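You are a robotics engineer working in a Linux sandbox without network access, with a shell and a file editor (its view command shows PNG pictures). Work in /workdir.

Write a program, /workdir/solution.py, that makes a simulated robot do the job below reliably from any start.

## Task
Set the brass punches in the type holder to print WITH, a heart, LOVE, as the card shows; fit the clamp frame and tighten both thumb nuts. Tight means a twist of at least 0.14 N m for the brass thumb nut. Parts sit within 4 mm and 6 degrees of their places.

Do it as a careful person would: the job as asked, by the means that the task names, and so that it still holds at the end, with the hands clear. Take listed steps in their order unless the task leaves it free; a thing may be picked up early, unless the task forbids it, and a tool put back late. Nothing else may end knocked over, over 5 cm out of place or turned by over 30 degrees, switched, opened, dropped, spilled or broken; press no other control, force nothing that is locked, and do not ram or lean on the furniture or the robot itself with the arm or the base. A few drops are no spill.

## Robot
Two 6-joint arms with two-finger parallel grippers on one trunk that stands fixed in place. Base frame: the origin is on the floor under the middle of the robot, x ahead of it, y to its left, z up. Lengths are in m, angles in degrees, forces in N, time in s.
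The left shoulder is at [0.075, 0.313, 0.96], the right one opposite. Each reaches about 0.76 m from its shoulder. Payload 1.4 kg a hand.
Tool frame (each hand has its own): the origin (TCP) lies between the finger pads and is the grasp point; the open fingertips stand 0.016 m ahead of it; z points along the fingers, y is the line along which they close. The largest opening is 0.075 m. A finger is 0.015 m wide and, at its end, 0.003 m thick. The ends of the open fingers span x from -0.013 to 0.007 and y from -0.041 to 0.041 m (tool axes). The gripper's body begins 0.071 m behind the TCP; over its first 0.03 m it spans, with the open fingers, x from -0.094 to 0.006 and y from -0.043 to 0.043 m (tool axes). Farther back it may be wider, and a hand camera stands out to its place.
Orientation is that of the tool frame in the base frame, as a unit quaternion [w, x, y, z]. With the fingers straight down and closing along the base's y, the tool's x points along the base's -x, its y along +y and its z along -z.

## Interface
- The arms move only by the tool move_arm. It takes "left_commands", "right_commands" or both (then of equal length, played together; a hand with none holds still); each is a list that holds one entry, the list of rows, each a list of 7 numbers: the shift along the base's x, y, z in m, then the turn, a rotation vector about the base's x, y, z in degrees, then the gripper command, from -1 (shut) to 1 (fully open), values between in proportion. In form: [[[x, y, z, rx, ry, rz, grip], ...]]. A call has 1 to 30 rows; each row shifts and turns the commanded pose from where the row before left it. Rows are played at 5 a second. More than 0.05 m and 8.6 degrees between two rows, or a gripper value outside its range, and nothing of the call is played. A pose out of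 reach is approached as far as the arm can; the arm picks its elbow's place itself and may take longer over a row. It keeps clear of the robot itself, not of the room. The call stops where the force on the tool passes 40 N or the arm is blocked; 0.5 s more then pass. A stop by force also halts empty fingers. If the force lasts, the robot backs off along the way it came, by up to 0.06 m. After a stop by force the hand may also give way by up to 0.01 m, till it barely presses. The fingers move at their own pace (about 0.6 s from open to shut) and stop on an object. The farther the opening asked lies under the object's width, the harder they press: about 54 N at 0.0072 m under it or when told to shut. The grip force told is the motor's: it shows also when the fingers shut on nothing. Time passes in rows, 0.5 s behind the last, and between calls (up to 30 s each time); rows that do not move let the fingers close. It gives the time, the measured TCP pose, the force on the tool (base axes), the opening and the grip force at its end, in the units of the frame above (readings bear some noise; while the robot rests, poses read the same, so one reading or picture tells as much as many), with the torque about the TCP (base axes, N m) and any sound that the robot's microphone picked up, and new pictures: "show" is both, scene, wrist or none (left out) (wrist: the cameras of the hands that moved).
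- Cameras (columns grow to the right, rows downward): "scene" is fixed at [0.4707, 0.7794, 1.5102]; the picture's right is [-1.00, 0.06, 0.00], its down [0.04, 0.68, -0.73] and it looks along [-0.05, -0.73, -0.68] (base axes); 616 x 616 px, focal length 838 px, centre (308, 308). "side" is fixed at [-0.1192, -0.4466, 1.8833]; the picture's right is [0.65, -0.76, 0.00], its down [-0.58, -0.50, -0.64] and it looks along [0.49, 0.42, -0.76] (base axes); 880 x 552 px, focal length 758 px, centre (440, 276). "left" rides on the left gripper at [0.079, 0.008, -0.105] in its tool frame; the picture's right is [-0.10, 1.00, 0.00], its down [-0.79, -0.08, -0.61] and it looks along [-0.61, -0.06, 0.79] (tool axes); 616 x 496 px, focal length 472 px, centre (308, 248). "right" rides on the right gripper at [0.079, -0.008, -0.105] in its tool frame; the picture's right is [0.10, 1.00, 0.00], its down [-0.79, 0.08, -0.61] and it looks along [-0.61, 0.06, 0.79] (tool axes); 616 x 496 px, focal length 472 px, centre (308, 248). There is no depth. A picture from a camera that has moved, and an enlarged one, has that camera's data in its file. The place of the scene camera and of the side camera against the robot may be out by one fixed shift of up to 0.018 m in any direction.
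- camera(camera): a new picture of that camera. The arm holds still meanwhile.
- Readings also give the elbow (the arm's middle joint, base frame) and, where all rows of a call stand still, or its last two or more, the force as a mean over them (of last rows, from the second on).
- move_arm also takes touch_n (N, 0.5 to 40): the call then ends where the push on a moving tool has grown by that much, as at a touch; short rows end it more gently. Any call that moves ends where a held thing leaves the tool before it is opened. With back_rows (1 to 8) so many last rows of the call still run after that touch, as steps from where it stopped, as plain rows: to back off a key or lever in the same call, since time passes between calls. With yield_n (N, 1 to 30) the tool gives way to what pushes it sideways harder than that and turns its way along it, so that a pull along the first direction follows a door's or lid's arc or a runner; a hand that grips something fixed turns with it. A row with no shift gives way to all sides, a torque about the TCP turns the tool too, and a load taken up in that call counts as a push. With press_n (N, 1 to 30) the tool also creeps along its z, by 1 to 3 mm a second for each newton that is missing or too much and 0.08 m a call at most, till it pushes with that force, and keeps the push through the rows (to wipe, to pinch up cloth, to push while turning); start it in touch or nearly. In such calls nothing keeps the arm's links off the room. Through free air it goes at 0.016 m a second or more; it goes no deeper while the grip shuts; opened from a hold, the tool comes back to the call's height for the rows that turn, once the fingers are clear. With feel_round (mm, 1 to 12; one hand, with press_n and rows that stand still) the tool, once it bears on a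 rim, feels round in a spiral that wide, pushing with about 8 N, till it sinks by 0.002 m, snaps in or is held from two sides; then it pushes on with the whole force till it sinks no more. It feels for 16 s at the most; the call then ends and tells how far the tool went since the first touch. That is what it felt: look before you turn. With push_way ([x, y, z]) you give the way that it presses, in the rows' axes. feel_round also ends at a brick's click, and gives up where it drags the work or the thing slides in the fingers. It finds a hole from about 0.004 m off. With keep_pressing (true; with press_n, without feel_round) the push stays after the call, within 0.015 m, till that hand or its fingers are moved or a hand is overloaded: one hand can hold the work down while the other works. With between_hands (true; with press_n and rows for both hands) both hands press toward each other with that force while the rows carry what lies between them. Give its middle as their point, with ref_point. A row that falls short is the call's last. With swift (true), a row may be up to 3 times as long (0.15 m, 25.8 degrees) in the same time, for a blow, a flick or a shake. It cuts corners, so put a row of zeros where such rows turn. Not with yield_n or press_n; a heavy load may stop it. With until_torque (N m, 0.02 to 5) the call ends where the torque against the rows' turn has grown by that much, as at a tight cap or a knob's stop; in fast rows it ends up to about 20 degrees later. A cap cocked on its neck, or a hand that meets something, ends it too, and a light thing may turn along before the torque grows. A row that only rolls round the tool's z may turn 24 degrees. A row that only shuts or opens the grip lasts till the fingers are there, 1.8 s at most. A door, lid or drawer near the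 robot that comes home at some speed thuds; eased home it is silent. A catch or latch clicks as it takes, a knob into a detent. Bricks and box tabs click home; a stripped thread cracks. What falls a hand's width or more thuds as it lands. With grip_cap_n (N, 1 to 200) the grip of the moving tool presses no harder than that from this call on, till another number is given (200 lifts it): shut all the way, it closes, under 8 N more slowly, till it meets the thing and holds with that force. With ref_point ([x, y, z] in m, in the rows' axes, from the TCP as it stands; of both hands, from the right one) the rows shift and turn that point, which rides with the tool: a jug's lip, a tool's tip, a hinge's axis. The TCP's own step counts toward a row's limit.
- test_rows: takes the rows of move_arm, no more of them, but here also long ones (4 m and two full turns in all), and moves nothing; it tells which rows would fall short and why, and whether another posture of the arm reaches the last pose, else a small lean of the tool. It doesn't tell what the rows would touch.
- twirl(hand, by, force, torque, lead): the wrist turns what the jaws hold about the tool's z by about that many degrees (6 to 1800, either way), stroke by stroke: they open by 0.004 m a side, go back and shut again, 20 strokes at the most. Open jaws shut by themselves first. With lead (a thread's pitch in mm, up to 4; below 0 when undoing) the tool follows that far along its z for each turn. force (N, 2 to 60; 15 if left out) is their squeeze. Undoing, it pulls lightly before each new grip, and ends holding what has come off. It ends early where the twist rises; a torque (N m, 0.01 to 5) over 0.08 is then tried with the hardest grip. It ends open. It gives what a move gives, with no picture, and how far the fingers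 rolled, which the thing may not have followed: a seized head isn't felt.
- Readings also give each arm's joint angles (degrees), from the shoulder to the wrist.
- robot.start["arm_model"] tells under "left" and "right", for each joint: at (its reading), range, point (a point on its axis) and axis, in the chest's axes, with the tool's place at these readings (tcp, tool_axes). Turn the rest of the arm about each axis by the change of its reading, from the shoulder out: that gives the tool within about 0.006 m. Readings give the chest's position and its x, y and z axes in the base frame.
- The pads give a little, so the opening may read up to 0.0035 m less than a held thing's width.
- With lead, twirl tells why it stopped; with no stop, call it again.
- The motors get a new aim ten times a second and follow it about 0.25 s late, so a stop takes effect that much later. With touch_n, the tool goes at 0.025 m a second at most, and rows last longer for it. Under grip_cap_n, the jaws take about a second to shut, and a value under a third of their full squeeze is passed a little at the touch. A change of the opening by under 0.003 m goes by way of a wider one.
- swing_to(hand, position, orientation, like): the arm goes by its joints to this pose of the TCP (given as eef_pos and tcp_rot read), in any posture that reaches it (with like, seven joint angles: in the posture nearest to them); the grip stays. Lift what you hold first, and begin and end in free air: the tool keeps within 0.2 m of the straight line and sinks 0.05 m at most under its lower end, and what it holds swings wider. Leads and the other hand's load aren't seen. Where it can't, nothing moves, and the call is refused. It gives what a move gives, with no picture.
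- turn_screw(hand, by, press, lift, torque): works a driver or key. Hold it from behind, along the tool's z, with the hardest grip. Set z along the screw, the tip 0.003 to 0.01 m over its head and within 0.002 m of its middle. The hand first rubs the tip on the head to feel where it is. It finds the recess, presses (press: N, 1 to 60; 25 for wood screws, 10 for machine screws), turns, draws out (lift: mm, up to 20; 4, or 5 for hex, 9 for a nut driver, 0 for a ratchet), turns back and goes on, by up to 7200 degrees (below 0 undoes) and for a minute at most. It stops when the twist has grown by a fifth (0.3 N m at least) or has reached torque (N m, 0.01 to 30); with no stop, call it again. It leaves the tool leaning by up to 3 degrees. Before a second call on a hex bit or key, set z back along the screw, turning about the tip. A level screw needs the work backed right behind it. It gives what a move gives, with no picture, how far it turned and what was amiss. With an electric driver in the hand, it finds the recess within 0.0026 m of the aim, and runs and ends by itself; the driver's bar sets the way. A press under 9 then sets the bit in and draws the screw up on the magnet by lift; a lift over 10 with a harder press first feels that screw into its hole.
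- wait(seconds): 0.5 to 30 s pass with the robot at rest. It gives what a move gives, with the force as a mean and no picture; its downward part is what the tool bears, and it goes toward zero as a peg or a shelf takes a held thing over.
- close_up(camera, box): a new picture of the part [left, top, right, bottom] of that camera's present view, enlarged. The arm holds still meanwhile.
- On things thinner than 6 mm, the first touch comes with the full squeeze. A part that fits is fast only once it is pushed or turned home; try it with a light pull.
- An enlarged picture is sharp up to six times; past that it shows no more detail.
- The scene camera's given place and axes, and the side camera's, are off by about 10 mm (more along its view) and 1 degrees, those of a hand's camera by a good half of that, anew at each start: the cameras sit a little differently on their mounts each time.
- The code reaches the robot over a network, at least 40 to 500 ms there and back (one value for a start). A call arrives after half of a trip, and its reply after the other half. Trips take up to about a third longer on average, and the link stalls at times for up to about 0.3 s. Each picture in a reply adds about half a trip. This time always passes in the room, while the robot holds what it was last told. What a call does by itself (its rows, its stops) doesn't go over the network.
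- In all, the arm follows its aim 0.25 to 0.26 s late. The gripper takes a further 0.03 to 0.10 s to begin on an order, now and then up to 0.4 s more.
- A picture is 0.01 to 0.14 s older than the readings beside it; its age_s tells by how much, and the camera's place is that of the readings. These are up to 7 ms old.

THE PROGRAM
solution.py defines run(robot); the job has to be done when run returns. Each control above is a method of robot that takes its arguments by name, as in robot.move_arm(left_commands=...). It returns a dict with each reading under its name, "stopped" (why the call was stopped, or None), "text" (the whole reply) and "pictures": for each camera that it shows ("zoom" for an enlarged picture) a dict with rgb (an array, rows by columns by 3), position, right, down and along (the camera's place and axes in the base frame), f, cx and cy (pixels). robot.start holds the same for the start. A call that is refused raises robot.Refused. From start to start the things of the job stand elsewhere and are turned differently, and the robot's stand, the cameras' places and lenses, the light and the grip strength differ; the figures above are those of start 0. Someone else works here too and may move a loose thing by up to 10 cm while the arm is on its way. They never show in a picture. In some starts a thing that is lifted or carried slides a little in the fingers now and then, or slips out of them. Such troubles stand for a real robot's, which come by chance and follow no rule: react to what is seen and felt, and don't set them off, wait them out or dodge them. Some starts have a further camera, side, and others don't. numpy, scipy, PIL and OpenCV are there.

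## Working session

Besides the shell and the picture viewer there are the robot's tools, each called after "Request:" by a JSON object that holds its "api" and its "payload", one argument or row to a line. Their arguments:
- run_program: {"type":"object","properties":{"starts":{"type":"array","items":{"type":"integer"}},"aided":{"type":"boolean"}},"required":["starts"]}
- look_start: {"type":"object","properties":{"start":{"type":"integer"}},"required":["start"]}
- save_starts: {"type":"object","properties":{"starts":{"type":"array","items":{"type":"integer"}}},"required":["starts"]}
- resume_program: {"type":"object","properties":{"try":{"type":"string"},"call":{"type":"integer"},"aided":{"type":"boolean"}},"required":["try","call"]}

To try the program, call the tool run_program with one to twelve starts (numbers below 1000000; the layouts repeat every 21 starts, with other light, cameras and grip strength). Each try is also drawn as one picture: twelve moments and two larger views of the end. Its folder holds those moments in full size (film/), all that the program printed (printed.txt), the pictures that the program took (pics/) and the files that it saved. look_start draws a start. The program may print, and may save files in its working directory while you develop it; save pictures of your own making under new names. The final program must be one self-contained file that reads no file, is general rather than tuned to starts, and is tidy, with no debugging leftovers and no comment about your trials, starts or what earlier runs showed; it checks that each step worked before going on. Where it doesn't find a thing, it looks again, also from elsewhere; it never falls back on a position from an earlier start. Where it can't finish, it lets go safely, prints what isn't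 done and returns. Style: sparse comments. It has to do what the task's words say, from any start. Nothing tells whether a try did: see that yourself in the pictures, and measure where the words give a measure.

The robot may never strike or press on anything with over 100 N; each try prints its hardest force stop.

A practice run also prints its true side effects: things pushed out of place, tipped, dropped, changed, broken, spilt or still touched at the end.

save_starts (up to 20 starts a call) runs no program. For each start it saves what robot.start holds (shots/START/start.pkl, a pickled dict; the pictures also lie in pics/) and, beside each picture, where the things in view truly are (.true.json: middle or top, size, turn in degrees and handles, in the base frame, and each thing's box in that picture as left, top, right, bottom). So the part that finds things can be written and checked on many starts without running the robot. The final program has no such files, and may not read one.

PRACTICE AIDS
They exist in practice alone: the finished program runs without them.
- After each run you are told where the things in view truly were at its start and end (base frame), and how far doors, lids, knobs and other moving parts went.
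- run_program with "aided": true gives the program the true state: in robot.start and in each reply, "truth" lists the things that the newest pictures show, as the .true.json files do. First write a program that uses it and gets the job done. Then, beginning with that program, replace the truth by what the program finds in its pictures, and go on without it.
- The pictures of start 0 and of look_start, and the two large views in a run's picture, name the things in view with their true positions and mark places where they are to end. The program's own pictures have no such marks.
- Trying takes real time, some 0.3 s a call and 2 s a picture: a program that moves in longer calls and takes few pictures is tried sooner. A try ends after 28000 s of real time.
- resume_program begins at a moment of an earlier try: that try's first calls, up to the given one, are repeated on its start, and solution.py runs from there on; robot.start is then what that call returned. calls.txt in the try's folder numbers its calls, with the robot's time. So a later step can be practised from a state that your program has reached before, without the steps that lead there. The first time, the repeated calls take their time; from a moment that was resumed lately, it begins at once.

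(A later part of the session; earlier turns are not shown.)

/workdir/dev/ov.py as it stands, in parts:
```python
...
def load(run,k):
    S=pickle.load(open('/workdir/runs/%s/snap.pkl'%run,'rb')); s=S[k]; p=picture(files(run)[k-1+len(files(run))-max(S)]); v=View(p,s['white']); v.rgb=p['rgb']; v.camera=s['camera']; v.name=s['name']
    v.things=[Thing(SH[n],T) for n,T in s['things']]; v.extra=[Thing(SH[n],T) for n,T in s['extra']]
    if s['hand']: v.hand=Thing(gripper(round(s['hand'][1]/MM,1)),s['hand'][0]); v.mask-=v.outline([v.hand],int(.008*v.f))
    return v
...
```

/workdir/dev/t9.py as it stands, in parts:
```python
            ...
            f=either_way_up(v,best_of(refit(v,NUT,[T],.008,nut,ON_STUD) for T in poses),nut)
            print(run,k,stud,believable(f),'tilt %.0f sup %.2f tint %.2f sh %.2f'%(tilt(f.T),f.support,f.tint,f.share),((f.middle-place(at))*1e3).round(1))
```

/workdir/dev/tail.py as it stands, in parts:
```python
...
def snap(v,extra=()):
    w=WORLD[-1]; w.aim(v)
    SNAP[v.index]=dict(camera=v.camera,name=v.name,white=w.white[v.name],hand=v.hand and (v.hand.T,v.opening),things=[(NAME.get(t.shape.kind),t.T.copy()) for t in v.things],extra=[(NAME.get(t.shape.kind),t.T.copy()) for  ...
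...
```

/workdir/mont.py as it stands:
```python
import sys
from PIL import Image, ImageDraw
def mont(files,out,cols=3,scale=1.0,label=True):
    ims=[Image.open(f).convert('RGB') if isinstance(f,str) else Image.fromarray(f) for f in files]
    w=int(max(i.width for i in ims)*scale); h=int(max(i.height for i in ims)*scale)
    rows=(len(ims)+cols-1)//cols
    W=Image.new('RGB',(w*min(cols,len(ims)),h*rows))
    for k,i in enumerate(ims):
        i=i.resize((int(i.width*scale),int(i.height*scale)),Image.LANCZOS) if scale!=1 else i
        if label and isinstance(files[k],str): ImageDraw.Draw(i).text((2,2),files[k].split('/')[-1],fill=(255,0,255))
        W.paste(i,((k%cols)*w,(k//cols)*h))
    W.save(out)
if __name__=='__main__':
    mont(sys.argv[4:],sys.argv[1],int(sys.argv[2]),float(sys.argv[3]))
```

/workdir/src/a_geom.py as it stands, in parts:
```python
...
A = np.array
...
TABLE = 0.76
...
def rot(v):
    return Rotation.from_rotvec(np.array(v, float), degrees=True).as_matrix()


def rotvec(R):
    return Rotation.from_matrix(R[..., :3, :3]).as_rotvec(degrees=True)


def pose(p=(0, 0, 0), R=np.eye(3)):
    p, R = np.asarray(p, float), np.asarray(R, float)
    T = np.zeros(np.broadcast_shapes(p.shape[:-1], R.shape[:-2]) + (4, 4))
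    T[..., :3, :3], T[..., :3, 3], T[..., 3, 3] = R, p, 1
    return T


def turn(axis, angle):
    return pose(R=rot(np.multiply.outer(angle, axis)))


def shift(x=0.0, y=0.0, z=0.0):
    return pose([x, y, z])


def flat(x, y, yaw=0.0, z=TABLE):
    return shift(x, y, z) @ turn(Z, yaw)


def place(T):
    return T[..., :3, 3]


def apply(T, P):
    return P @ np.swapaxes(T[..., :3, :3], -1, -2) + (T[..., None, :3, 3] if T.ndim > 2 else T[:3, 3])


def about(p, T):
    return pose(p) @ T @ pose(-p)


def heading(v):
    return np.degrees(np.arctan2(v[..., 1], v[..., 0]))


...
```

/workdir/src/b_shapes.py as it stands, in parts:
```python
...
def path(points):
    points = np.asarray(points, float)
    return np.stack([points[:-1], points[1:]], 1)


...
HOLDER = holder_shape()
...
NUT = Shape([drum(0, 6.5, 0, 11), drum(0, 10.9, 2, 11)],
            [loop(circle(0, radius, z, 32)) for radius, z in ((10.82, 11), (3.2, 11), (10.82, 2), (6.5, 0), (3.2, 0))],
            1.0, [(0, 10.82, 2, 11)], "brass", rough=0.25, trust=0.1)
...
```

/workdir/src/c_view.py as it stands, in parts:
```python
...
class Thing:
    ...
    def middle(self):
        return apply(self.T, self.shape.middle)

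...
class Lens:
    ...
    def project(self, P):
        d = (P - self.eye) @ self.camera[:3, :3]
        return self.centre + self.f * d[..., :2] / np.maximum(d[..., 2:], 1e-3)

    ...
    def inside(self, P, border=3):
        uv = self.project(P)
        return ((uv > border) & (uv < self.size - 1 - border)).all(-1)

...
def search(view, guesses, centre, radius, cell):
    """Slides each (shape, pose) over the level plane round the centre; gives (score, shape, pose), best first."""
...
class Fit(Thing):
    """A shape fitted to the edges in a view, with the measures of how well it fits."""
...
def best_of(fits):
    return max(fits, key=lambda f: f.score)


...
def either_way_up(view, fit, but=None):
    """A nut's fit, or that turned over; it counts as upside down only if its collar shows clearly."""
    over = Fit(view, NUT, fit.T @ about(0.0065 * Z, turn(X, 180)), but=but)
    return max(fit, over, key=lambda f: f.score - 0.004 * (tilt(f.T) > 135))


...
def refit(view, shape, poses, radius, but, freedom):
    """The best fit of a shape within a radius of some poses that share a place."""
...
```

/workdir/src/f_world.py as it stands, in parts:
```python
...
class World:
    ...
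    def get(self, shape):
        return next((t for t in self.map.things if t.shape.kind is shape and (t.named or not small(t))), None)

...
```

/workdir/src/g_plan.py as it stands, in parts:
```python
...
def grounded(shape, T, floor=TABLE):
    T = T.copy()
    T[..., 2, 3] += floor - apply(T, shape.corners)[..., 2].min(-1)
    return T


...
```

View /workdir/runs/039_start79/film.png

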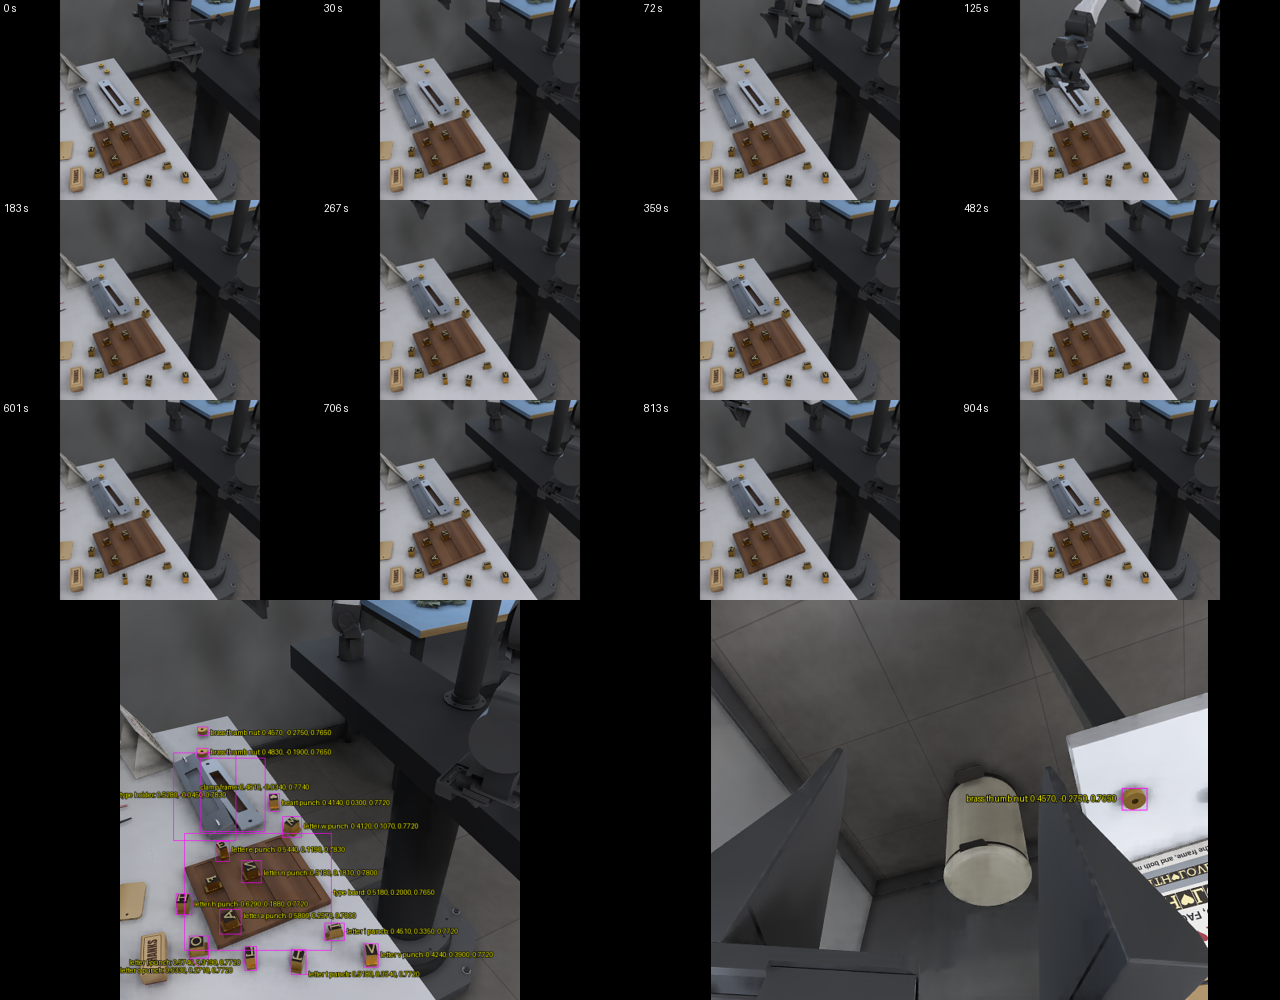

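```bash
cd /workdir && for f in runs/03[12459]_start*/trace.txt; do s=${f#*start}; s=${s%/*}; [ $s -ge 1000 ] && continue; awk -v s=$s '/TAKE/{tk=$0} /took op/{n++; t0=$3; g=tk} /left the tool/{r=$0; sub(/.*stopped in /,"",r); sub(/ \(.*/,"",r); split(g,a," "); print s, "carry#" n, a[5], r, $3-t0 "s"}' $f; done; echo; grep -h "TAKE holder" -A8 runs/03[12459]_start*/trace.txt | grep "TAKE holder\|took\|push" | grep -B2 "took op 1[01]" | grep -v "^--" | cut -c1-150 | tail -60
```

```text
28 carry#2 W row 11 3s
38 carry#3 W row 8 2s
38 carry#12 L row 10 3s
41 carry#3 W row 9 3s
41 carry#18 V row 10 3s
41 carry#20 V row 13 4s
40 carry#13 T? row 13 5s
41 carry#16 O row 8 3s
41 carry#27 W row 1 209s
54 carry#14 O row 1 47s
63 carry#2 holder row 10 3s
70 carry#2 W row 1 24s
71 carry#11 heart row 21 6s
77 carry#16 V row 1 32s
79 carry#2 holder row 11 3s
80 carry#10 heart row 10 2s
80 carry#17 O row 6 31s

 67 p41    107 TAKE holder [ 650.  -120.1  760. ] yaw -103.1 tilt 0.0 right lean 15 slant 15 w10.5 sp22 k102 c0.99 -> [ 476. -296.  760.] yaw -84.0 ti
 74 p42    120     push [ 0.  0. 28.] 1 F [  2.   2. -12.] 
 74 p42    120   took op 11.00
 51 p31     84 TAKE holder [ 649.2 -189.1  760. ] yaw -85.7 tilt 0.0 right lean 15 slant 15 w10.5 sp22 k102 c0.71 -> [ 458. -272.  760.] yaw -90.0 til
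 57 p32     95     push [ 0.  0. 28.] 1 F [ 10.   2. -14.] 
 57 p32     95   took op 10.80
 50 p31     73 TAKE holder [595.  -29.3 760. ] yaw -88.2 tilt 0.0 right lean 25 slant 25 w10.5 sp22 k108 c0.84 -> [ 398. -116.  760.] yaw -90.0 tilt 0
 56 p32     85     push [ 0.  0. 28.] 1 F [ 14.  11. -13.] 
 56 p32     85   took op 10.60
 70 p38    120 TAKE holder [658.7 -33.8 760. ] yaw -92.2 tilt 0.0 right lean 25 slant 25 w10.5 sp22 k102 c1.22 -> [ 464. -200.  760.] yaw -90.0 tilt 0
 76 p39    131     push [ 0.  0. 28.] 1 F [ -9.  -4. -10.] 
 76 p39    131   took op 10.70
 64 p33    129 TAKE holder [566.7   9.7 760. ] yaw -92.4 tilt 0.0 right lean 30 slant 30 w10.5 sp22 k108 c0.90 -> [ 386. -176.  760.] yaw -90.0 tilt 0
 72 p34    145     push [ 0.  0. 28.] 1 F [  6.   4. -12.] 
 72 p34    145   took op 10.80
120 p66    211 TAKE holder [601.6 -97.  760. ] yaw -96.2 tilt 0.0 right lean 20 slant 20 w10.5 sp22 k108 c0.72 -> [ 428. -236.  760.] yaw -90.0 tilt 0
127 p67    224     push [ 0.  0. 28.] 1 F [ 10.   6. -11.] 
127 p67    224   took op 11.30
 51 p31     80 TAKE holder [ 643.9 -131.1  760. ] yaw -104.6 tilt 0.0 right lean 30 slant 30 w10.5 sp22 k108 c0.93 -> [ 452. -248.  760.] yaw -90.0 ti
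 57 p32     91     push [ 0.  0. 28.] 1 F [  8.   4. -12.] 
 57 p32     91   took op 10.90
 49 p30     72 TAKE holder [593.  -28.9 760. ] yaw -88.3 tilt 0.0 right lean 25 slant 25 w10.5 sp22 k108 c0.83 -> [ 398. -116.  760.] yaw -90.0 tilt 0
 55 p31     84     push [ 0.  0. 28.] 1 F [  2.   2. -13.] 
 55 p31     84   took op 10.60
 72 p37    121 TAKE holder [657.3 -33.1 760. ] yaw -92.4 tilt 0.0 right lean 25 slant 25 w10.5 sp22 k102 c1.22 -> [ 476. -200.  760.] yaw -90.0 tilt 0
 78 p38    132     push [ 0.  0. 28.] 1 F [ 13.   7. -11.] 
 78 p38    132   took op 10.70
 61 p41    108 TAKE holder [574.4 -79.9 760. ] yaw -93.8 tilt 0.0 right lean 15 slant 15 w10.5 sp22 k108 c0.63 -> [ 422. -248.  760.] yaw -90.0 tilt 0
 67 p42    121     push [ 0.  0. 28.] 1 F [  1.   1. -13.] 
 67 p42    121   took op 10.70
 67 p33    130 TAKE holder [566.5   8.9 760. ] yaw -92.5 tilt 0.0 right lean 30 slant 30 w10.5 sp22 k108 c0.89 -> [ 392. -176.  760.] yaw -84.0 tilt 0
 76 p34    148     push [ 0.  0. 28.] 1 F [ -0.   1. -13.] 
 76 p34    148   took op 10.80
 67 p35    107 TAKE holder [599.2 -92.2 760. ] yaw -96.9 tilt 0.0 right lean 20 slant 20 w10.5 sp22 k108 c0.72 -> [ 422. -236.  760.] yaw -90.0 tilt 0
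 73 p36    119     push [ 0.  0. 28.] 1 F [  3.   2. -11.] 
 73 p36    119   took op 11.00
 49 p29     82 TAKE holder [598.3 -22.5 760. ] yaw -88.1 tilt 0.0 right lean 25 slant 25 w10.5 sp22 k108 c0.85 -> [ 404. -116.  760.] yaw -90.0 tilt 0
 55 p30     94     push [ 0.  0. 28.] 1 F [  1.   0. -13.] 
 55 p30     94   took op 10.90
 88 p39    199 TAKE holder [567.5  14.3 760. ] yaw -92.1 tilt 0.0 left lean 20 slant 20 w10.5 sp22 k102 c0.73 -> [386. -56. 760.] yaw -90.0 tilt 0.0
 96 p40    218     push [ 0.  0. 28.] 1 F [ -0.   0. -13.] 
 96 p40    218   took op 10.80
 74 p40    157 TAKE holder [651.7 -40.6 760.1] yaw -92.7 tilt 0.0 right lean 25 slant 25 w10.5 sp22 k102 c1.20 -> [ 476. -212.  760.] yaw -90.0 tilt 0
 81 p41    172     push [ 0.  0. 28.] 1 F [ -5.  -2. -10.] 
 81 p41    172   took op 10.80
 69 p35    140 TAKE holder [596.9 -93.1 760. ] yaw -97.2 tilt 0.0 right lean 20 slant 20 w10.5 sp22 k108 c0.72 -> [ 422. -236.  760.] yaw -90.0 tilt 0
 78 p36    158     push [ 0.  0. 28.] 1 F [  2.   2. -14.] 
 78 p36    158   took op 10.80
 77 p42    177 TAKE holder [ 649.9 -123.1  760. ] yaw -104.5 tilt 0.0 right lean 30 slant 30 w10.5 sp22 k108 c0.96 -> [ 476. -320.  760.] yaw -84.0 ti
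 84 p43    193     push [ 0.  0. 28.] 1 F [ 14.   8. -14.] 
 84 p43    193   took op 10.80
 59 p39    118 TAKE holder [ 553.9 -143.8  760. ] yaw -97.2 tilt 0.0 right lean 5 slant 5 w10.5 sp22 k108 c0.49 -> [ 404. -236.  760.] yaw -90.0 tilt 
 69 p40    135     push [ 0.  0. 28.] 1 F [ -2.  -0. -13.] 
 69 p40    135   took op 10.80
 72 p38    122 TAKE holder [603.6 -22.1 760. ] yaw -87.7 tilt 0.0 right lean 25 slant 25 w10.5 sp22 k108 c0.89 -> [ 428. -152.  760.] yaw -90.0 tilt 0
 79 p39    133     push [ 0.  0. 28.] 1 F [  4.   1. -12.] 
 79 p39    133   took op 10.70
 70 p35    118 TAKE holder [ 653.5 -191.6  760. ] yaw -86.2 tilt 0.0 right lean 15 slant 15 w10.5 sp22 k102 c0.72 -> [ 482. -272.  760.] yaw -90.0 til
 77 p36    130     push [ 0.  0. 28.] 1 F [ -0.   0. -12.] 
 77 p36    130   took op 10.80
```

```bash
cd /workdir && grep -n "" runs/039_start82/trace.txt | grep -v "saw\|CK\| go \|push\|MAP" | awk -F: '$1>0' | tail -n +1 | sed -n '/frame True/,$p' | cut -c1-230 | head -90
```

```text
438:455 p120   794   frame True [-0.3  0.2 15. ] yaw -0.2 tilt 0.2 0.85
440:455 p120   794 TAKE nut [347.4 -40.8 760. ] yaw -2.6 tilt 0.0 right lean 0 slant 0 w21.8 sp34 k0 c0.00 
445:462 p121   804   took op 20.80
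447:464 p122   809   hold True d [-0. -0.  0.] [0. 1. 0.] sup 0.89 let 0.00 sh 0.70
450:467 p123   812   hold True d [ 0.2 -0.1 -0.2] [0.  0.5 0. ] sup 0.94 let 0.00 sh 0.70
453:471 p123   823     follow {'until_torque': 0.22} None err [-0.9  0.3  0.5] left 1 F [ 2. -1. -1.] [-0.02, -0.37, 0.06] op 20.80 in holder [99.9 -0.9 25.4] [ -0.1  -0.  -26.2]
454:472 p123   824     follow {} None err [-0.6 -1.2 -4.4] left 1 F [  4.   0. -12.] [-0.05, -0.12, -0.01] op 20.80 in holder [101.3  -1.6  28. ] [ -0.3  -0.5 -26.3]
455:473 p123   826     follow {} None err [-1.1 -0.6  0. ] left 1 F [-1. -0.  3.] [0.0, -0.25, 0.01] op 20.80 in holder [100.7  -2.1  25.4] [ -0.2  -0.6 -26.1]
458:475 p123   829 TAKE nut [ 426.5 -217.9  759.8] yaw -3.7 tilt 0.0 right lean 0 slant 0 w21.8 sp34 k100000 c0.00 
460:477 p124   833   miss r nut
461:478 p125   833   miss r nut
464:481 p127   841   miss r nut
468:483 p129   841   NOT TAKEN op 33.80
470:483 p129   841 SURVEY
476:491 p133   865   NEW l nut [ 427.1 -217.   760. ] yaw -3.1 tilt 0.0 d [ 1.8 -4.1 -3.4] sup 0.87 tint 0.97 let 0.00 sh 1.00
477:491 p133   865 TAKE nut [ 427.1 -217.   760. ] yaw -3.1 tilt 0.0 right lean 0 slant 0 w21.8 sp34 k100000 c0.00 
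479:494 p134   872   miss r nut
480:495 p135   872   miss r nut
483:498 p137   880   miss r nut
487:499 p138   880   NOT TAKEN op 33.80
489:499 p138   880 SURVEY
495:507 p142   898   NEW l nut [ 426.8 -216.8  760. ] yaw -2.7 tilt 0.0 d [ 1.8 -4.  -3.2] sup 0.88 tint 0.97 let 0.00 sh 1.00
496:507 p142   898 TAKE nut [ 426.8 -216.8  760. ] yaw -2.7 tilt 0.0 right lean 0 slant 0 w21.8 sp34 k100000 c0.00 
498:510 p143   905   miss r nut
499:511 p144   905   miss r nut
502:514 p146   913   miss r nut
506:515 p147   913   NOT TAKEN op 33.80
508:515 p147   913 SURVEY
514:523 p151   936   NEW l nut [ 426.8 -216.9  760. ] yaw -3.4 tilt 0.0 d [ 1.7 -3.9 -3.2] sup 0.86 tint 0.96 let 0.00 sh 1.00
515:523 p151   936 TAKE nut [ 426.8 -216.9  760. ] yaw -3.4 tilt 0.0 right lean 0 slant 0 w21.8 sp34 k100000 c0.00 
517:526 p152   944   miss r nut
518:527 p153   944   miss r nut
521:530 p155   952   miss r nut
525:531 p156   952   NOT TAKEN op 33.80
527:531 p156   952 SURVEY
533:538 p159   969   NEW l nut [ 426.7 -217.   760. ] yaw -3.0 tilt 0.0 d [ 1.8 -4.1 -3.3] sup 0.87 tint 0.96 let 0.00 sh 1.00
534:538 p159   969 TAKE nut [ 426.7 -217.   760. ] yaw -3.0 tilt 0.0 right lean 0 slant 0 w21.8 sp34 k100000 c0.00 
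536:541 p160   976   miss r nut
537:542 p161   976   miss r nut
540:545 p163   984   miss r nut
544:546 p164   984   NOT TAKEN op 33.80
546:546 p164   984 SURVEY
552:553 p167  1001   NEW l nut [ 426.7 -217.1  760. ] yaw -2.8 tilt 0.0 d [ 1.8 -4.2 -3.4] sup 0.87 tint 0.97 let 0.00 sh 1.00
553:553 p167  1001 TAKE nut [ 426.7 -217.1  760. ] yaw -2.8 tilt 0.0 right lean 0 slant 0 w21.8 sp34 k100000 c0.00 
555:556 p168  1008   miss r nut
556:557 p169  1008   miss r nut
559:560 p171  1016   miss r nut
563:561 p172  1016   NOT TAKEN op 33.80
565:561 p172  1016 SURVEY
571:568 p175  1033   NEW l nut [ 426.6 -216.8  760. ] yaw -3.3 tilt 0.0 d [ 1.8 -4.  -3.3] sup 0.87 tint 0.96 let 0.00 sh 1.00
572:568 p175  1033 TAKE nut [ 426.6 -216.8  760. ] yaw -3.3 tilt 0.0 right lean 0 slant 0 w21.8 sp34 k100000 c0.00 
574:571 p176  1041   miss r nut
575:572 p177  1041   miss r nut
578:575 p179  1049   miss r nut
582:576 p180  1049   NOT TAKEN op 33.80
584:576 p180  1049 SURVEY
590:583 p183  1066   NEW l nut [ 426.6 -216.9  760. ] yaw -2.8 tilt 0.0 d [ 1.8 -4.1 -3.4] sup 0.87 tint 0.96 let 0.00 sh 1.00
591:583 p183  1066 TAKE nut [ 426.6 -216.9  760. ] yaw -2.8 tilt 0.0 right lean 0 slant 0 w21.8 sp34 k100000 c0.00 
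593:586 p184  1073   miss r nut
594:587 p185  1073   miss r nut
597:590 p187  1081   miss r nut
601:591 p188  1081   NOT TAKEN op 33.80
603:591 p188  1081 SURVEY
609:598 p191  1092   NEW l nut [ 426.6 -217.   760. ] yaw -2.9 tilt 0.0 d [ 1.7 -4.  -3.2] sup 0.86 tint 0.97 let 0.00 sh 1.00
610:598 p191  1092 TAKE nut [ 426.6 -217.   760. ] yaw -2.9 tilt 0.0 right lean 0 slant 0 w21.8 sp34 k100000 c0.00 
612:601 p192  1099   miss r nut
613:602 p193  1099   miss r nut
616:605 p195  1107   miss r nut
620:606 p196  1107   NOT TAKEN op 33.80
622:606 p196  1107 SURVEY
628:613 p199  1123   NEW l nut [ 426.6 -217.   760. ] yaw -3.2 tilt 0.0 d [ 1.7 -3.9 -3.2] sup 0.87 tint 0.97 let 0.00 sh 1.00
629:613 p199  1123 TAKE nut [ 426.6 -217.   760. ] yaw -3.2 tilt 0.0 right lean 0 slant 0 w21.8 sp34 k100000 c0.00 
631:616 p200  1131   miss r nut
632:617 p201  1131   miss r nut
635:620 p203  1139   miss r nut
639:621 p204  1139   NOT TAKEN op 33.80
641:621 p204  1139 SURVEY
647:628 p207  1155   NEW l nut [ 426.8 -217.6  760. ] yaw -3.1 tilt 0.0 d [ 1.8 -4.3 -3.5] sup 0.86 tint 0.97 let 0.00 sh 1.00
648:628 p207  1155 TAKE nut [ 426.8 -217.6  760. ] yaw -3.1 tilt 0.0 right lean 0 slant 0 w21.8 sp34 k100000 c0.00 
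650:631 p208  1163   miss r nut
651:632 p209  1163   miss r nut
654:635 p211  1165   miss r nut
658:636 p212  1165   NOT TAKEN op 33.80
660:636 p212  1165 SURVEY
666:643 p215  1183   NEW l nut [ 426.7 -216.9  760. ] yaw -3.2 tilt 0.0 d [ 1.7 -3.9 -3.1] sup 0.86 tint 0.97 let 0.00 sh 1.00
667:643 p215  1183 TAKE nut [ 426.7 -216.9  760. ] yaw -3.2 tilt 0.0 right lean 0 slant 0 w21.8 sp34 k100000 c0.00 
669:646 p216  1190   miss r nut
670:647 p217  1190   miss r nut
673:650 p219  1198   miss r nut
677:651 p220  1198   NOT TAKEN op 33.80
```

```bash
cd /workdir && python dev/ov.py 039_start82 0.8 3 124 125n 126 127 129n 133; sed -n 456,472p runs/039_start82/trace.txt | cut -c1-200; cat dev/ov.py
```

```text
475 p123   829     go True n 1 err [-0.5 -1.  -0.5] 0.1 F [ 0.  0. -2.] 
475 p123   829 CK 475
475 p123   829 TAKE nut [ 426.5 -217.9  759.8] yaw -3.7 tilt 0.0 right lean 0 slant 0 w21.8 sp34 k100000 c0.00 
477 p124   833   saw r holder [ 361.5 -187.2  760. ] yaw -90.1 tilt 0.0 d [-0.   0.2 -0. ] sup 0.85 tint 0.17 let 0.00 sh 0.49
477 p124   833   miss r nut
478 p125   833   miss r nut
478 p125   833   saw r card [ 510.2 -234.7  760.1] yaw -94.5 tilt 0.0 d [-0.1 -0.  -0. ] sup 0.71 tint 0.85 let 0.00 sh 0.64
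480 p126   841   saw r holder [ 361.8 -187.2  760. ] yaw -90.1 tilt 0.0 d [ 0. -0. -0.] sup 0.78 tint 0.24 let 0.00 sh 0.62
481 p127   841   miss r nut
481 p127   841   saw r card [ 510.1 -234.7  760.1] yaw -94.5 tilt 0.0 d [-0.  0. -0.] sup 0.67 tint 0.85 let 0.00 sh 0.61
482 p128   841   saw r holder [ 361.9 -187.3  760. ] yaw -90.1 tilt 0.0 d [ 0.  0. -0.] sup 0.79 tint 0.23 let 0.00 sh 0.62
483 p129   841   saw r card [ 510.1 -234.7  760.1] yaw -94.6 tilt 0.0 d [-0. -0. -0.] sup 0.68 tint 0.85 let 0.00 sh 0.60
483 p129   841   NOT TAKEN op 33.80
483 p129   841 CK 483
483 p129   841 SURVEY
487 p130   855   saw s board [488.4 202.6 760. ] yaw 82.1 tilt 0.0 d [-0. -0. -0.] sup 0.96 tint 0.94 let 0.00 sh 1.00
487 p130   855   saw s card [ 510.2 -234.7  760.1] yaw -94.6 tilt 0.0 d [ 0.  0. -0.] sup 0.83 tint 0.42 let 0.00 sh 0.93
"ov.py RUN scale cols idx... : pictures (index = pN of the trace) with the map drawn over them -> v/m.png"
import sys; sys.path[:0]=['/workdir/dev']
from dv import *
SH={v:k for k,v in NAME.items()}
def files(run): return [f for f in sorted(glob.glob('/workdir/runs/%s/pics/*.png'%run),key=lambda f:int(f.split('/')[-1].split('_')[0])) if '/000_' not in f]
def load(run,k):
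    S=pickle.load(open('/workdir/runs/%s/snap.pkl'%run,'rb')); s=S[k]; p=picture(files(run)[k-1+len(files(run))-max(S)]); v=View(p,s['white']); v.rgb=p['rgb']; v.camera=s['camera']; v.name=s['name']
    v.things=[Thing(SH[n],T) for n,T in s['things']]; v.extra=[Thing(SH[n],T) for n,T in s['extra']]
    if s['hand']: v.hand=Thing(gripper(round(s['hand'][1]/MM,1)),s['hand'][0]); v.mask-=v.outline([v.hand],int(.008*v.f))
    return v
def paint(v,things,S=1,col=(255,0,255),img=None,gamma=.7):
    if img is None: img=cv2.resize(np.uint8(255*(v.rgb/255)**gamma),None,fx=S,fy=S,interpolation=cv2.INTER_CUBIC if S>=1 else cv2.INTER_AREA)
    for t in things:
        if not hasattr(t.shape,'dots'): continue
        P=apply(t.T,t.shape.edges(apply(inv(t.T),v.eye))[0])
        if t is not v.hand: P=P[v.shows(P,next((q for q in v.things if q.shape is t.shape and norm(q.middle-t.middle)<.015),t))]
        for u in (v.project(P)+.5)*S-.5:
            if abs(u).max()<1e4: cv2.circle(img,(int(round(u[0])),int(round(u[1]))),int(S>1.4),col,-1)
    return img
def sheet(ims,cols):
    h=max(i.shape[0] for i in ims); w=max(i.shape[1] for i in ims); ims=[np.pad(i,((0,h-i.shape[0]),(0,w-i.shape[1]),(0,0))) for i in ims]; ims+=[0*ims[0]]*(-len(ims)%cols)
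    cv2.imwrite('/workdir/v/m.png',np.vstack([np.hstack(ims[k:k+cols]) for k in range(0,len(ims),cols)])[...,::-1])
if __name__=='__main__':
    run,S,cols=sys.argv[1],float(sys.argv[2]),int(sys.argv[3]); ims=[]
    for k in sys.argv[4:]:
        v=load(run,int(k.rstrip('n'))); im=paint(v,[] if k[-1]=='n' else v.things+[v.hand]*bool(v.hand),S)
        if k[-1]!='n': paint(v,v.extra,S,(0,255,0),im)
        cv2.putText(im,k,(5,22),0,.8,(255,255,0),2); ims.append(im)
    sheet(ims,cols)
```

View /workdir/v/m.png

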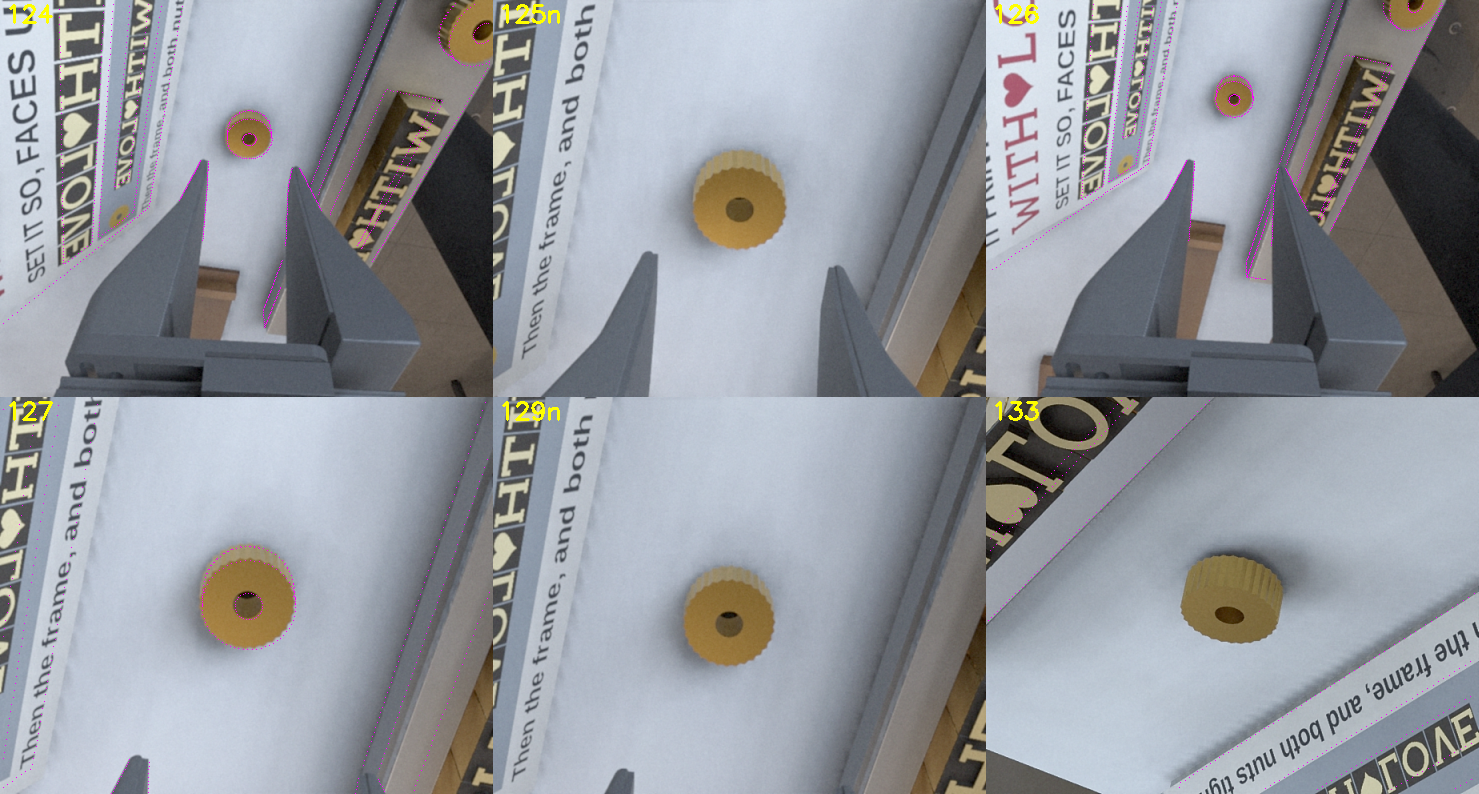

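```bash
cd /workdir && cat > /tmp/d2.py <<'E'
import sys; sys.path[:0]=['/workdir/dev']
import ov
from dv import *
for k in (124,125,126,127,129):
    v=ov.load('039_start82',k); 
    t=[t for t in ov.load('039_start82',124).things if t.shape is NUT and t.middle[2]<.77][0]
    v.things=[q for q in v.things if q.shape is not NUT]
    f=refit(v,NUT,[t.T],.008,t,np.repeat([.05,.2],3)); g=either_way_up(v,f,t)
    u=v.project(apply(f.T,A([[.007,0,.011],[-.007,0,.011],[0,.007,.011]]))).astype(int)
    S=pickle.load(open('/workdir/runs/039_start82/snap.pkl','rb'))[k]; c=v.rgb[u[:,1],u[:,0]]/S['white']+.02
    print(k,'sup %.2f tint %.2f sh %.2f'%(f.support,f.tint,f.share),g is f,S['white'],'str',(1-c[:,2]/c[:,0]).round(2),'hue',((c[:,1]-c[:,2])/(c[:,0]-c[:,2])).round(2))
E
python /tmp/d2.py; python dev/ov.py 039_start79 0.8 3 40 47 48 49 50 51; sed -n 139,216p src/b_shapes.py
```

```text
124 sup 0.96 tint 0.54 sh 1.00 True [197. 209. 225.] str [0.74 0.75 0.74] hue [0.57 0.56 0.58]
125 sup 0.96 tint 0.57 sh 1.00 True [197. 209. 225.] str [0.73 0.73 0.74] hue [0.56 0.55 0.56]
126 sup 0.95 tint 0.47 sh 1.00 True [197. 209. 225.] str [0.72 0.73 0.74] hue [0.55 0.57 0.54]
127 sup 0.95 tint 0.52 sh 1.00 True [197. 209. 225.] str [0.73 0.76 0.73] hue [0.55 0.56 0.57]
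129 sup 0.95 tint 0.52 sh 1.00 True [197. 209. 225.] str [0.75 0.75 0.76] hue [0.57 0.56 0.57]
ROW = ["W", "I", "T", "H", "heart", "L", "O", "V", "E"]
STUD, POCKET_END, POCKET_SIDE = 100.2, 68.5, 13.35
POCKET_FLOOR, HOLDER_TOP, FRAME_SEAT, NUT_SEAT, STUD_TOP = 9.8, 15.4, 15.8, 19.8, 29.5
WIDTHS = A([width_of(PUNCHES[name]) for name in ROW])
PACKED = POCKET_END * MM - WIDTHS.cumsum() + WIDTHS / 2


def walls(a, b, inner_a, inner_b, low, high):
    return [grid(x, y, [low, high]) for s in (-1, 1)
            for x, y in (([-a, a], [s * inner_b, s * b]), ([s * inner_a, s * a], [-b, b]))]


def on_card(a, low, high, side=-1):
    return A([(x, side * 42.5 * (1 - t) + 8.2 * t, 109 * t) for x, t in ((-a, low), (a, low), (a, high), (-a, high))])


def holder_shape(row=(), clamped=False, kind=None):
    """The holder: empty, with a row of letters, or also with the frame on."""
    solids = [slab(113, 24, 0, POCKET_FLOOR), *walls(113, 24, POCKET_END, POCKET_SIDE, 0, HOLDER_TOP),
              *[drum(x, 3, 0, STUD_TOP) for x in (-STUD, STUD)]]
    lines = [block(113, 24, 0, HOLDER_TOP), *[loop(circle(x, 1.9, STUD_TOP, 10)) for x in (-STUD, STUD)]]
    lines += [loop(np.c_[g, np.full(len(g), 24)] + [x / MM, 0, POCKET_FLOOR])
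              for name, x in zip(row, PACKED) for g in PUNCHES[name].glyph]
    patches = [(slab(123, 36, 0, HOLDER_TOP), -1), (slab(113, 24, 0, HOLDER_TOP), 1)]
    if row:
        solids += [slab(67, 13, 0, POCKET_FLOOR + 6), slab(67, 9, 0, POCKET_FLOOR + 22)]
        patches.append((slab(69, 13, HOLDER_TOP, POCKET_FLOOR + 24), 0))
    else:
        lines.append(block(POCKET_END, POCKET_SIDE, POCKET_FLOOR, HOLDER_TOP))
    if clamped:
        solids += walls(113, 22, 70.5, 10.2, FRAME_SEAT, NUT_SEAT)
        lines += [rim(113, 22, NUT_SEAT), rim(70.5, 10.2, NUT_SEAT)]
        patches = [(slab(123, 36, 0, HOLDER_TOP), -1), (slab(113, 24, 0, STUD_TOP + 5), 0)]
    drums = [(x, 3, HOLDER_TOP, STUD_TOP - 1.4) for x in (-STUD, STUD)]
    return Shape(solids, lines, 1.5, drums, "steel", patches, rough=0.25 if row else 0.05, trust=0.03, kind=kind)


HOLDER = holder_shape()
SET_HOLDER, CLAMPED_HOLDER = holder_shape(ROW, False, HOLDER), holder_shape(ROW, True, HOLDER)
FRAME_BODY = walls(113, 22, 70.5, 10.2, 0, 4)
FRAME_LINES = [block(113, 22, 0, 4), block(70.5, 10.2, 0, 4), *[loop(circle(x, 3.7, 4)) for x in (-STUD, STUD)]]
FRAME = Shape(FRAME_BODY, FRAME_LINES, 1.5, (), "wood", [(slab(113, 22, 4, 4), -1), (slab(70, 10, 4, 4), 1)],
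              trust=0.03)
STRAY_FRAME = Shape(FRAME_BODY, FRAME_LINES, 1.5, (), "wood", [(slab(113, 22, 4, 4), -1), (slab(72, 12, 4, 4), 0)],
                    trust=0.03, kind=FRAME)
FULL_ROW = Shape([slab(69, 13, HOLDER_TOP, POCKET_FLOOR + 6), slab(69, 9, HOLDER_TOP, POCKET_FLOOR + 24)])
REST = Shape([slab(90, 24, 0, 3.5), *[slab(7, 24, 0, 12) + x * X for x in (-74, 74)]])
NUT = Shape([drum(0, 6.5, 0, 11), drum(0, 10.9, 2, 11)],
            [loop(circle(0, radius, z, 32)) for radius, z in ((10.82, 11), (3.2, 11), (10.82, 2), (6.5, 0), (3.2, 0))],
            1.0, [(0, 10.82, 2, 11)], "brass", rough=0.25, trust=0.1)
BOARD = Shape([slab(82, 90, 0, 11)], [block(82, 90, 0, 11)], 3.0,
              colour="wood", patches=[(slab(97, 105, 0, 11), -1), (slab(82, 90, 0, 11), 1)])
CARD_PANELS = [on_card(75, 0, 1), on_card(68, 0.125, 0.347), on_card(68, 0.382, 0.526), on_card(41, 0.19, 0.278)]
CARD = Shape([np.r_[on_card(75, 0, 1), on_card(75, 0, 1, 1)]],
             [loop(panel) for panel in CARD_PANELS], 2.0, (), "plain", list(zip(CARD_PANELS, (1, 0, -1, -1))),
             rough=0.5, trust=0.01)
FINGER = [(16, -4.5, 2.9), (-12, -31, 7.9), (-49, -76, 25), (-64, -90, 25)]


@functools.lru_cache(None)
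def gripper(opening):
    """The hand at an opening in mm; its edges are the outline of the fingertips."""
    half, solids, lines, skin = opening / 2, [], [], []
    for side in (A([1, 1, 1]), A([1, -1, 1])):
        cuts = A([grid([x, 6], [half, half + thick], [z]) for z, x, thick in FINGER]) * side
        solids += [np.r_[a, b] for a, b in zip(cuts, cuts[1:])]
        lines += [path(A(p) * side) for p in ([(6, half + 7.7, -11), (6, half + 2.9, 15.3)],
                                              [(5.5, half, 16), (-4.5, half, 16), (-21, half, -2.3)])]
        for a, b, count, step in zip(cuts, cuts[1:], (8, 4, 2), (4.0, 10.0, 16.0)):
            skin += [dotted(loop(c[[0, 1, 3, 2]]), step)[0] for c in np.linspace(a, b, count)]
        skin.append(cuts[0] * MM)
    body, camera = grid([-94, 8], [-43, 43], [-61, -170]), grid([62, 96], [-24, 24], [-87, -125])
    skin += [MM * grid(*np.linspace(box[0], box[-1], 5).T) for box in (body, camera)]
    shape = Shape(solids + [np.maximum(body, -100)], lines, 0.7)
    shape.skin = np.concatenate(skin)
    return shape
```

View /workdir/v/m.png

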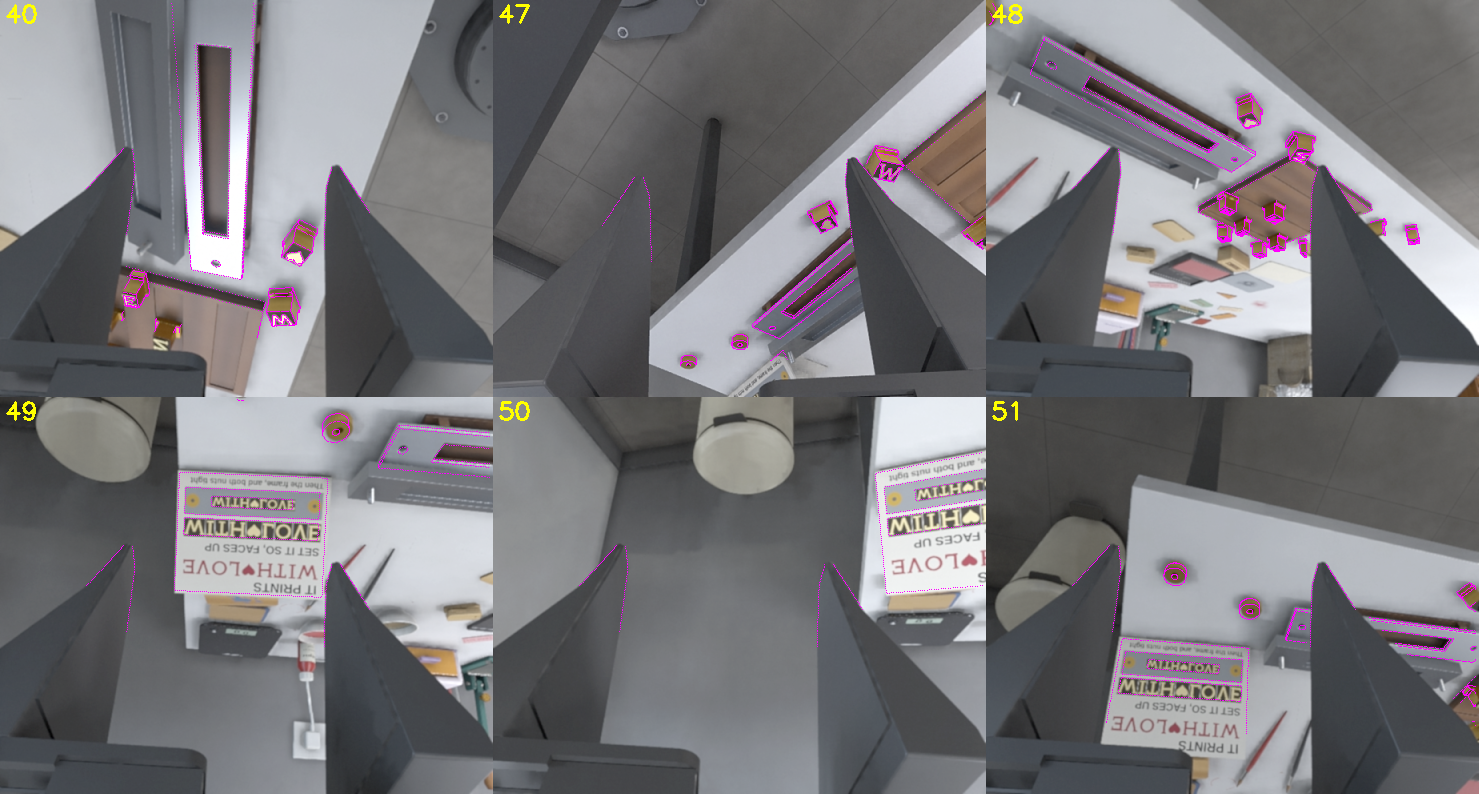

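```bash
cd /workdir && cat > /tmp/d3.py <<'E'
import sys; sys.path[:0]=['/workdir/dev']
import ov
from dv import *
def leaning(shape,T):
    base=flat(*T[:2,3],heading(T[:3,0]))
    leans=[r*X for r in (0,-12,12,-24,24)]+[r*X+p*Y for r in (-10,0,10) for p in (-6,6)]
    poses=A([grounded(shape,base@pose(R=rot(l))) for l in leans]+[shift(z=.016)@base])
    return [about(place(base),turn(Z,a))@P for a in range(-12,13,3) for P in poses]
for run,ks,T0 in (('039_start79',(40,46,47,48,49,51),flat(.54,-.05,-88)),('035_start1024',range(32,50),None)):
  if T0 is None:
    LOG,st=pickle.load(open('/workdir/runs/%s/log.pkl'%run,'rb')); t=[t for l in LOG[-40:] for t in l[2].get('truth') or [] if 'holder' in t['name']][-1]; print(t); T0=flat(t['centre'][0]+.01,t['centre'][1]-.015,-90)
  for k in ks:
    v=ov.load(run,k)
    if v.name=='scene' or v.f>500 or not v.inside(place(T0)): continue
    t0=time.time(); G=leaning(HOLDER,T0)
    found=search(v,[(HOLDER,T) for T in G],apply(T0,HOLDER.middle),.05,.002)
    fr=np.r_[.05,.05,.015,.15,.15,.2]
    fits=[Fit(v,HOLDER,T,.004,None,freedom=fr) for _,_,T in found[:8]]
    f=best_of(fits)
    print(k,[i for i,q in enumerate(fits) if q is f],(f.middle*1e3).round(),rotvec(turn(Z,90)@f.T).round(),'sup %.2f tint %.2f sh %.2f low %.1f'%(f.support,f.tint,f.share,(apply(f.T,HOLDER.corners)[:,2].min()-TABLE)*1e3),'%.1fs'%(time.time()-t0),[round(q.support,2) for q in fits],flush=True)
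E
python /tmp/d3.py; grep -n "TAKE holder" -A14 runs/035_start1024/trace.txt | cut -c1-160 | head -30
```

```text
40 [1] [541. -30. 777.] [11. -1.  2.] sup 0.62 tint 0.84 sh 0.50 low -4.2 1.0s [np.float64(0.4), np.float64(0.62), np.float64(0.42), np.float64(0.29), np.float64(0.34), np.float64(0.49), np.float64(0.36), np.float64(0.44)]
46 [2] [497. -32. 774.] [0. 0. 5.] sup 0.69 tint 0.59 sh 0.28 low -1.4 1.0s [np.float64(0.21), np.float64(0.36), np.float64(0.69), np.float64(0.27), np.float64(0.48), np.float64(0.27), np.float64(0.42), np.float64(0.24)]
47 [4] [530. -39. 790.] [ 1. -0.  2.] sup 0.40 tint 0.78 sh 0.54 low 14.7 1.0s [np.float64(0.36), np.float64(0.31), np.float64(0.34), np.float64(0.37), np.float64(0.4), np.float64(0.23), np.float64(0.27), np.float64(0.3)]
48 [7] [528. -44. 782.] [20. -1.  2.] sup 0.42 tint 0.53 sh 0.80 low -2.2 1.1s [np.float64(0.28), np.float64(0.32), np.float64(0.34), np.float64(0.38), np.float64(0.3), np.float64(0.33), np.float64(0.34), np.float64(0.42)]
49 [1] [527. -53. 783.] [24.  2.  4.] sup 0.36 tint 0.78 sh 0.49 low -1.2 1.0s [np.float64(0.35), np.float64(0.36), np.float64(0.36), np.float64(0.38), np.float64(0.31), np.float64(0.31), np.float64(0.34), np.float64(0.4)]
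51 [5] [534. -66. 787.] [2. 6. 9.] sup 0.40 tint 0.65 sh 0.47 low -0.7 1.0s [np.float64(0.31), np.float64(0.28), np.float64(0.33), np.float64(0.42), np.float64(0.21), np.float64(0.4), np.float64(0.23), np.float64(0.41)]
{'name': 'type holder', 'centre': [0.396, -0.085, 0.785], 'size': [0.226, 0.048, 0.03], 'yaw': -88.0, 'tilt': 7, 'foot_top_z': [0.759, 0.812]}
32 [1] [401. -88. 789.] [8. 5. 2.] sup 0.72 tint 0.31 sh 0.71 low 1.3 1.1s [np.float64(0.61), np.float64(0.72), np.float64(0.37), np.float64(0.17), np.float64(0.21), np.float64(0.19), np.float64(0.53), np.float64(0.17)]
38 [0] [402. -90. 785.] [9. 4. 2.] sup 0.66 tint 0.46 sh 0.94 low -2.1 1.1s [np.float64(0.66), np.float64(0.35), np.float64(0.56), np.float64(0.45), np.float64(0.28), np.float64(0.34), np.float64(0.49), np.float64(0.58)]
42 [1] [399. -90. 785.] [27.  2.  0.] sup 0.60 tint 0.85 sh 0.96 low -2.8 1.1s [np.float64(0.59), np.float64(0.6), np.float64(0.58), np.float64(0.56), np.float64(0.46), np.float64(0.41), np.float64(0.34), np.float64(0.39)]
47 [2] [402. -90. 785.] [6. 6. 2.] sup 0.85 tint 0.29 sh 0.80 low -4.1 1.0s [np.float64(0.85), np.float64(0.85), np.float64(0.85), np.float64(0.79), np.float64(0.83), np.float64(0.65), np.float64(0.41), np.float64(0.7)]
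48 [1] [403. -91. 785.] [7. 7. 3.] sup 0.78 tint 0.54 sh 0.99 low -6.2 1.0s [np.float64(0.66), np.float64(0.78), np.float64(0.69), np.float64(0.42), np.float64(0.77), np.float64(0.71), np.float64(0.57), np.float64(0.62)]
47: 49 p30     72 TAKE holder [593.  -28.9 760. ] yaw -88.3 tilt 0.0 right lean 25 slant 25 w10.5 sp22 k108 c0.83 -> [ 398. -116.  760.] yaw -90.0 tilt 0.0
48- 51 p31     78   saw r holder [593.1 -29.2 760. ] yaw -88.3 tilt 0.0 d [ 0.1 -0.3 -0. ] sup 0.80 tint 0.66 let 0.00 sh 0.68
49- 52 p31     80     go True n 1 err [ 0.7 -1.7 -1. ] 0.4 F [-7. -6.  1.] 
50- 53 p31     81     go True n 1 err [ 1.4 -1.2  0.1] 0.5 F [-8. -5.  1.] 
51- 55 p31     84     push [ 0.  0. 28.] 1 F [  2.   2. -13.] 
52- 55 p31     84   took op 10.60
53- 56 p31     88 CHAOS drop holder [418.3 -99.8 811.9] yaw -90.0 tilt 3.7
54- 57 p31     91    ## move_arm None ["right hand out of reach, approached as far as the arm can: row 1 (row 1: the arm can't take that pose from this posture;
55- 58 p31     92 TROUBLE the right hand lost what it held
56- 58 p31     92 SLIPPED/RECOVER right holder op 0.00
57- 59 p31     93     go False n 1 err [14.1 -5.6 12. ] 0.4 F [ 1.  1. -2.] 
58- 61 p32     95   saw r board [523.7 195.7 760. ] yaw 89.8 tilt 0.0 d [-0.1 -0.1  0. ] sup 0.87 tint 0.95 let 0.00 sh 0.25
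59- 62 p33     95   miss r heart
60- 62 p33     95   saw r frame [486.7 -38.7 772. ] yaw -85.3 tilt 0.0 d [-0.1  0.1  0. ] sup 0.72 tint 0.81 let 0.00 sh 0.65
61- 62 p33     95 CK 62
```

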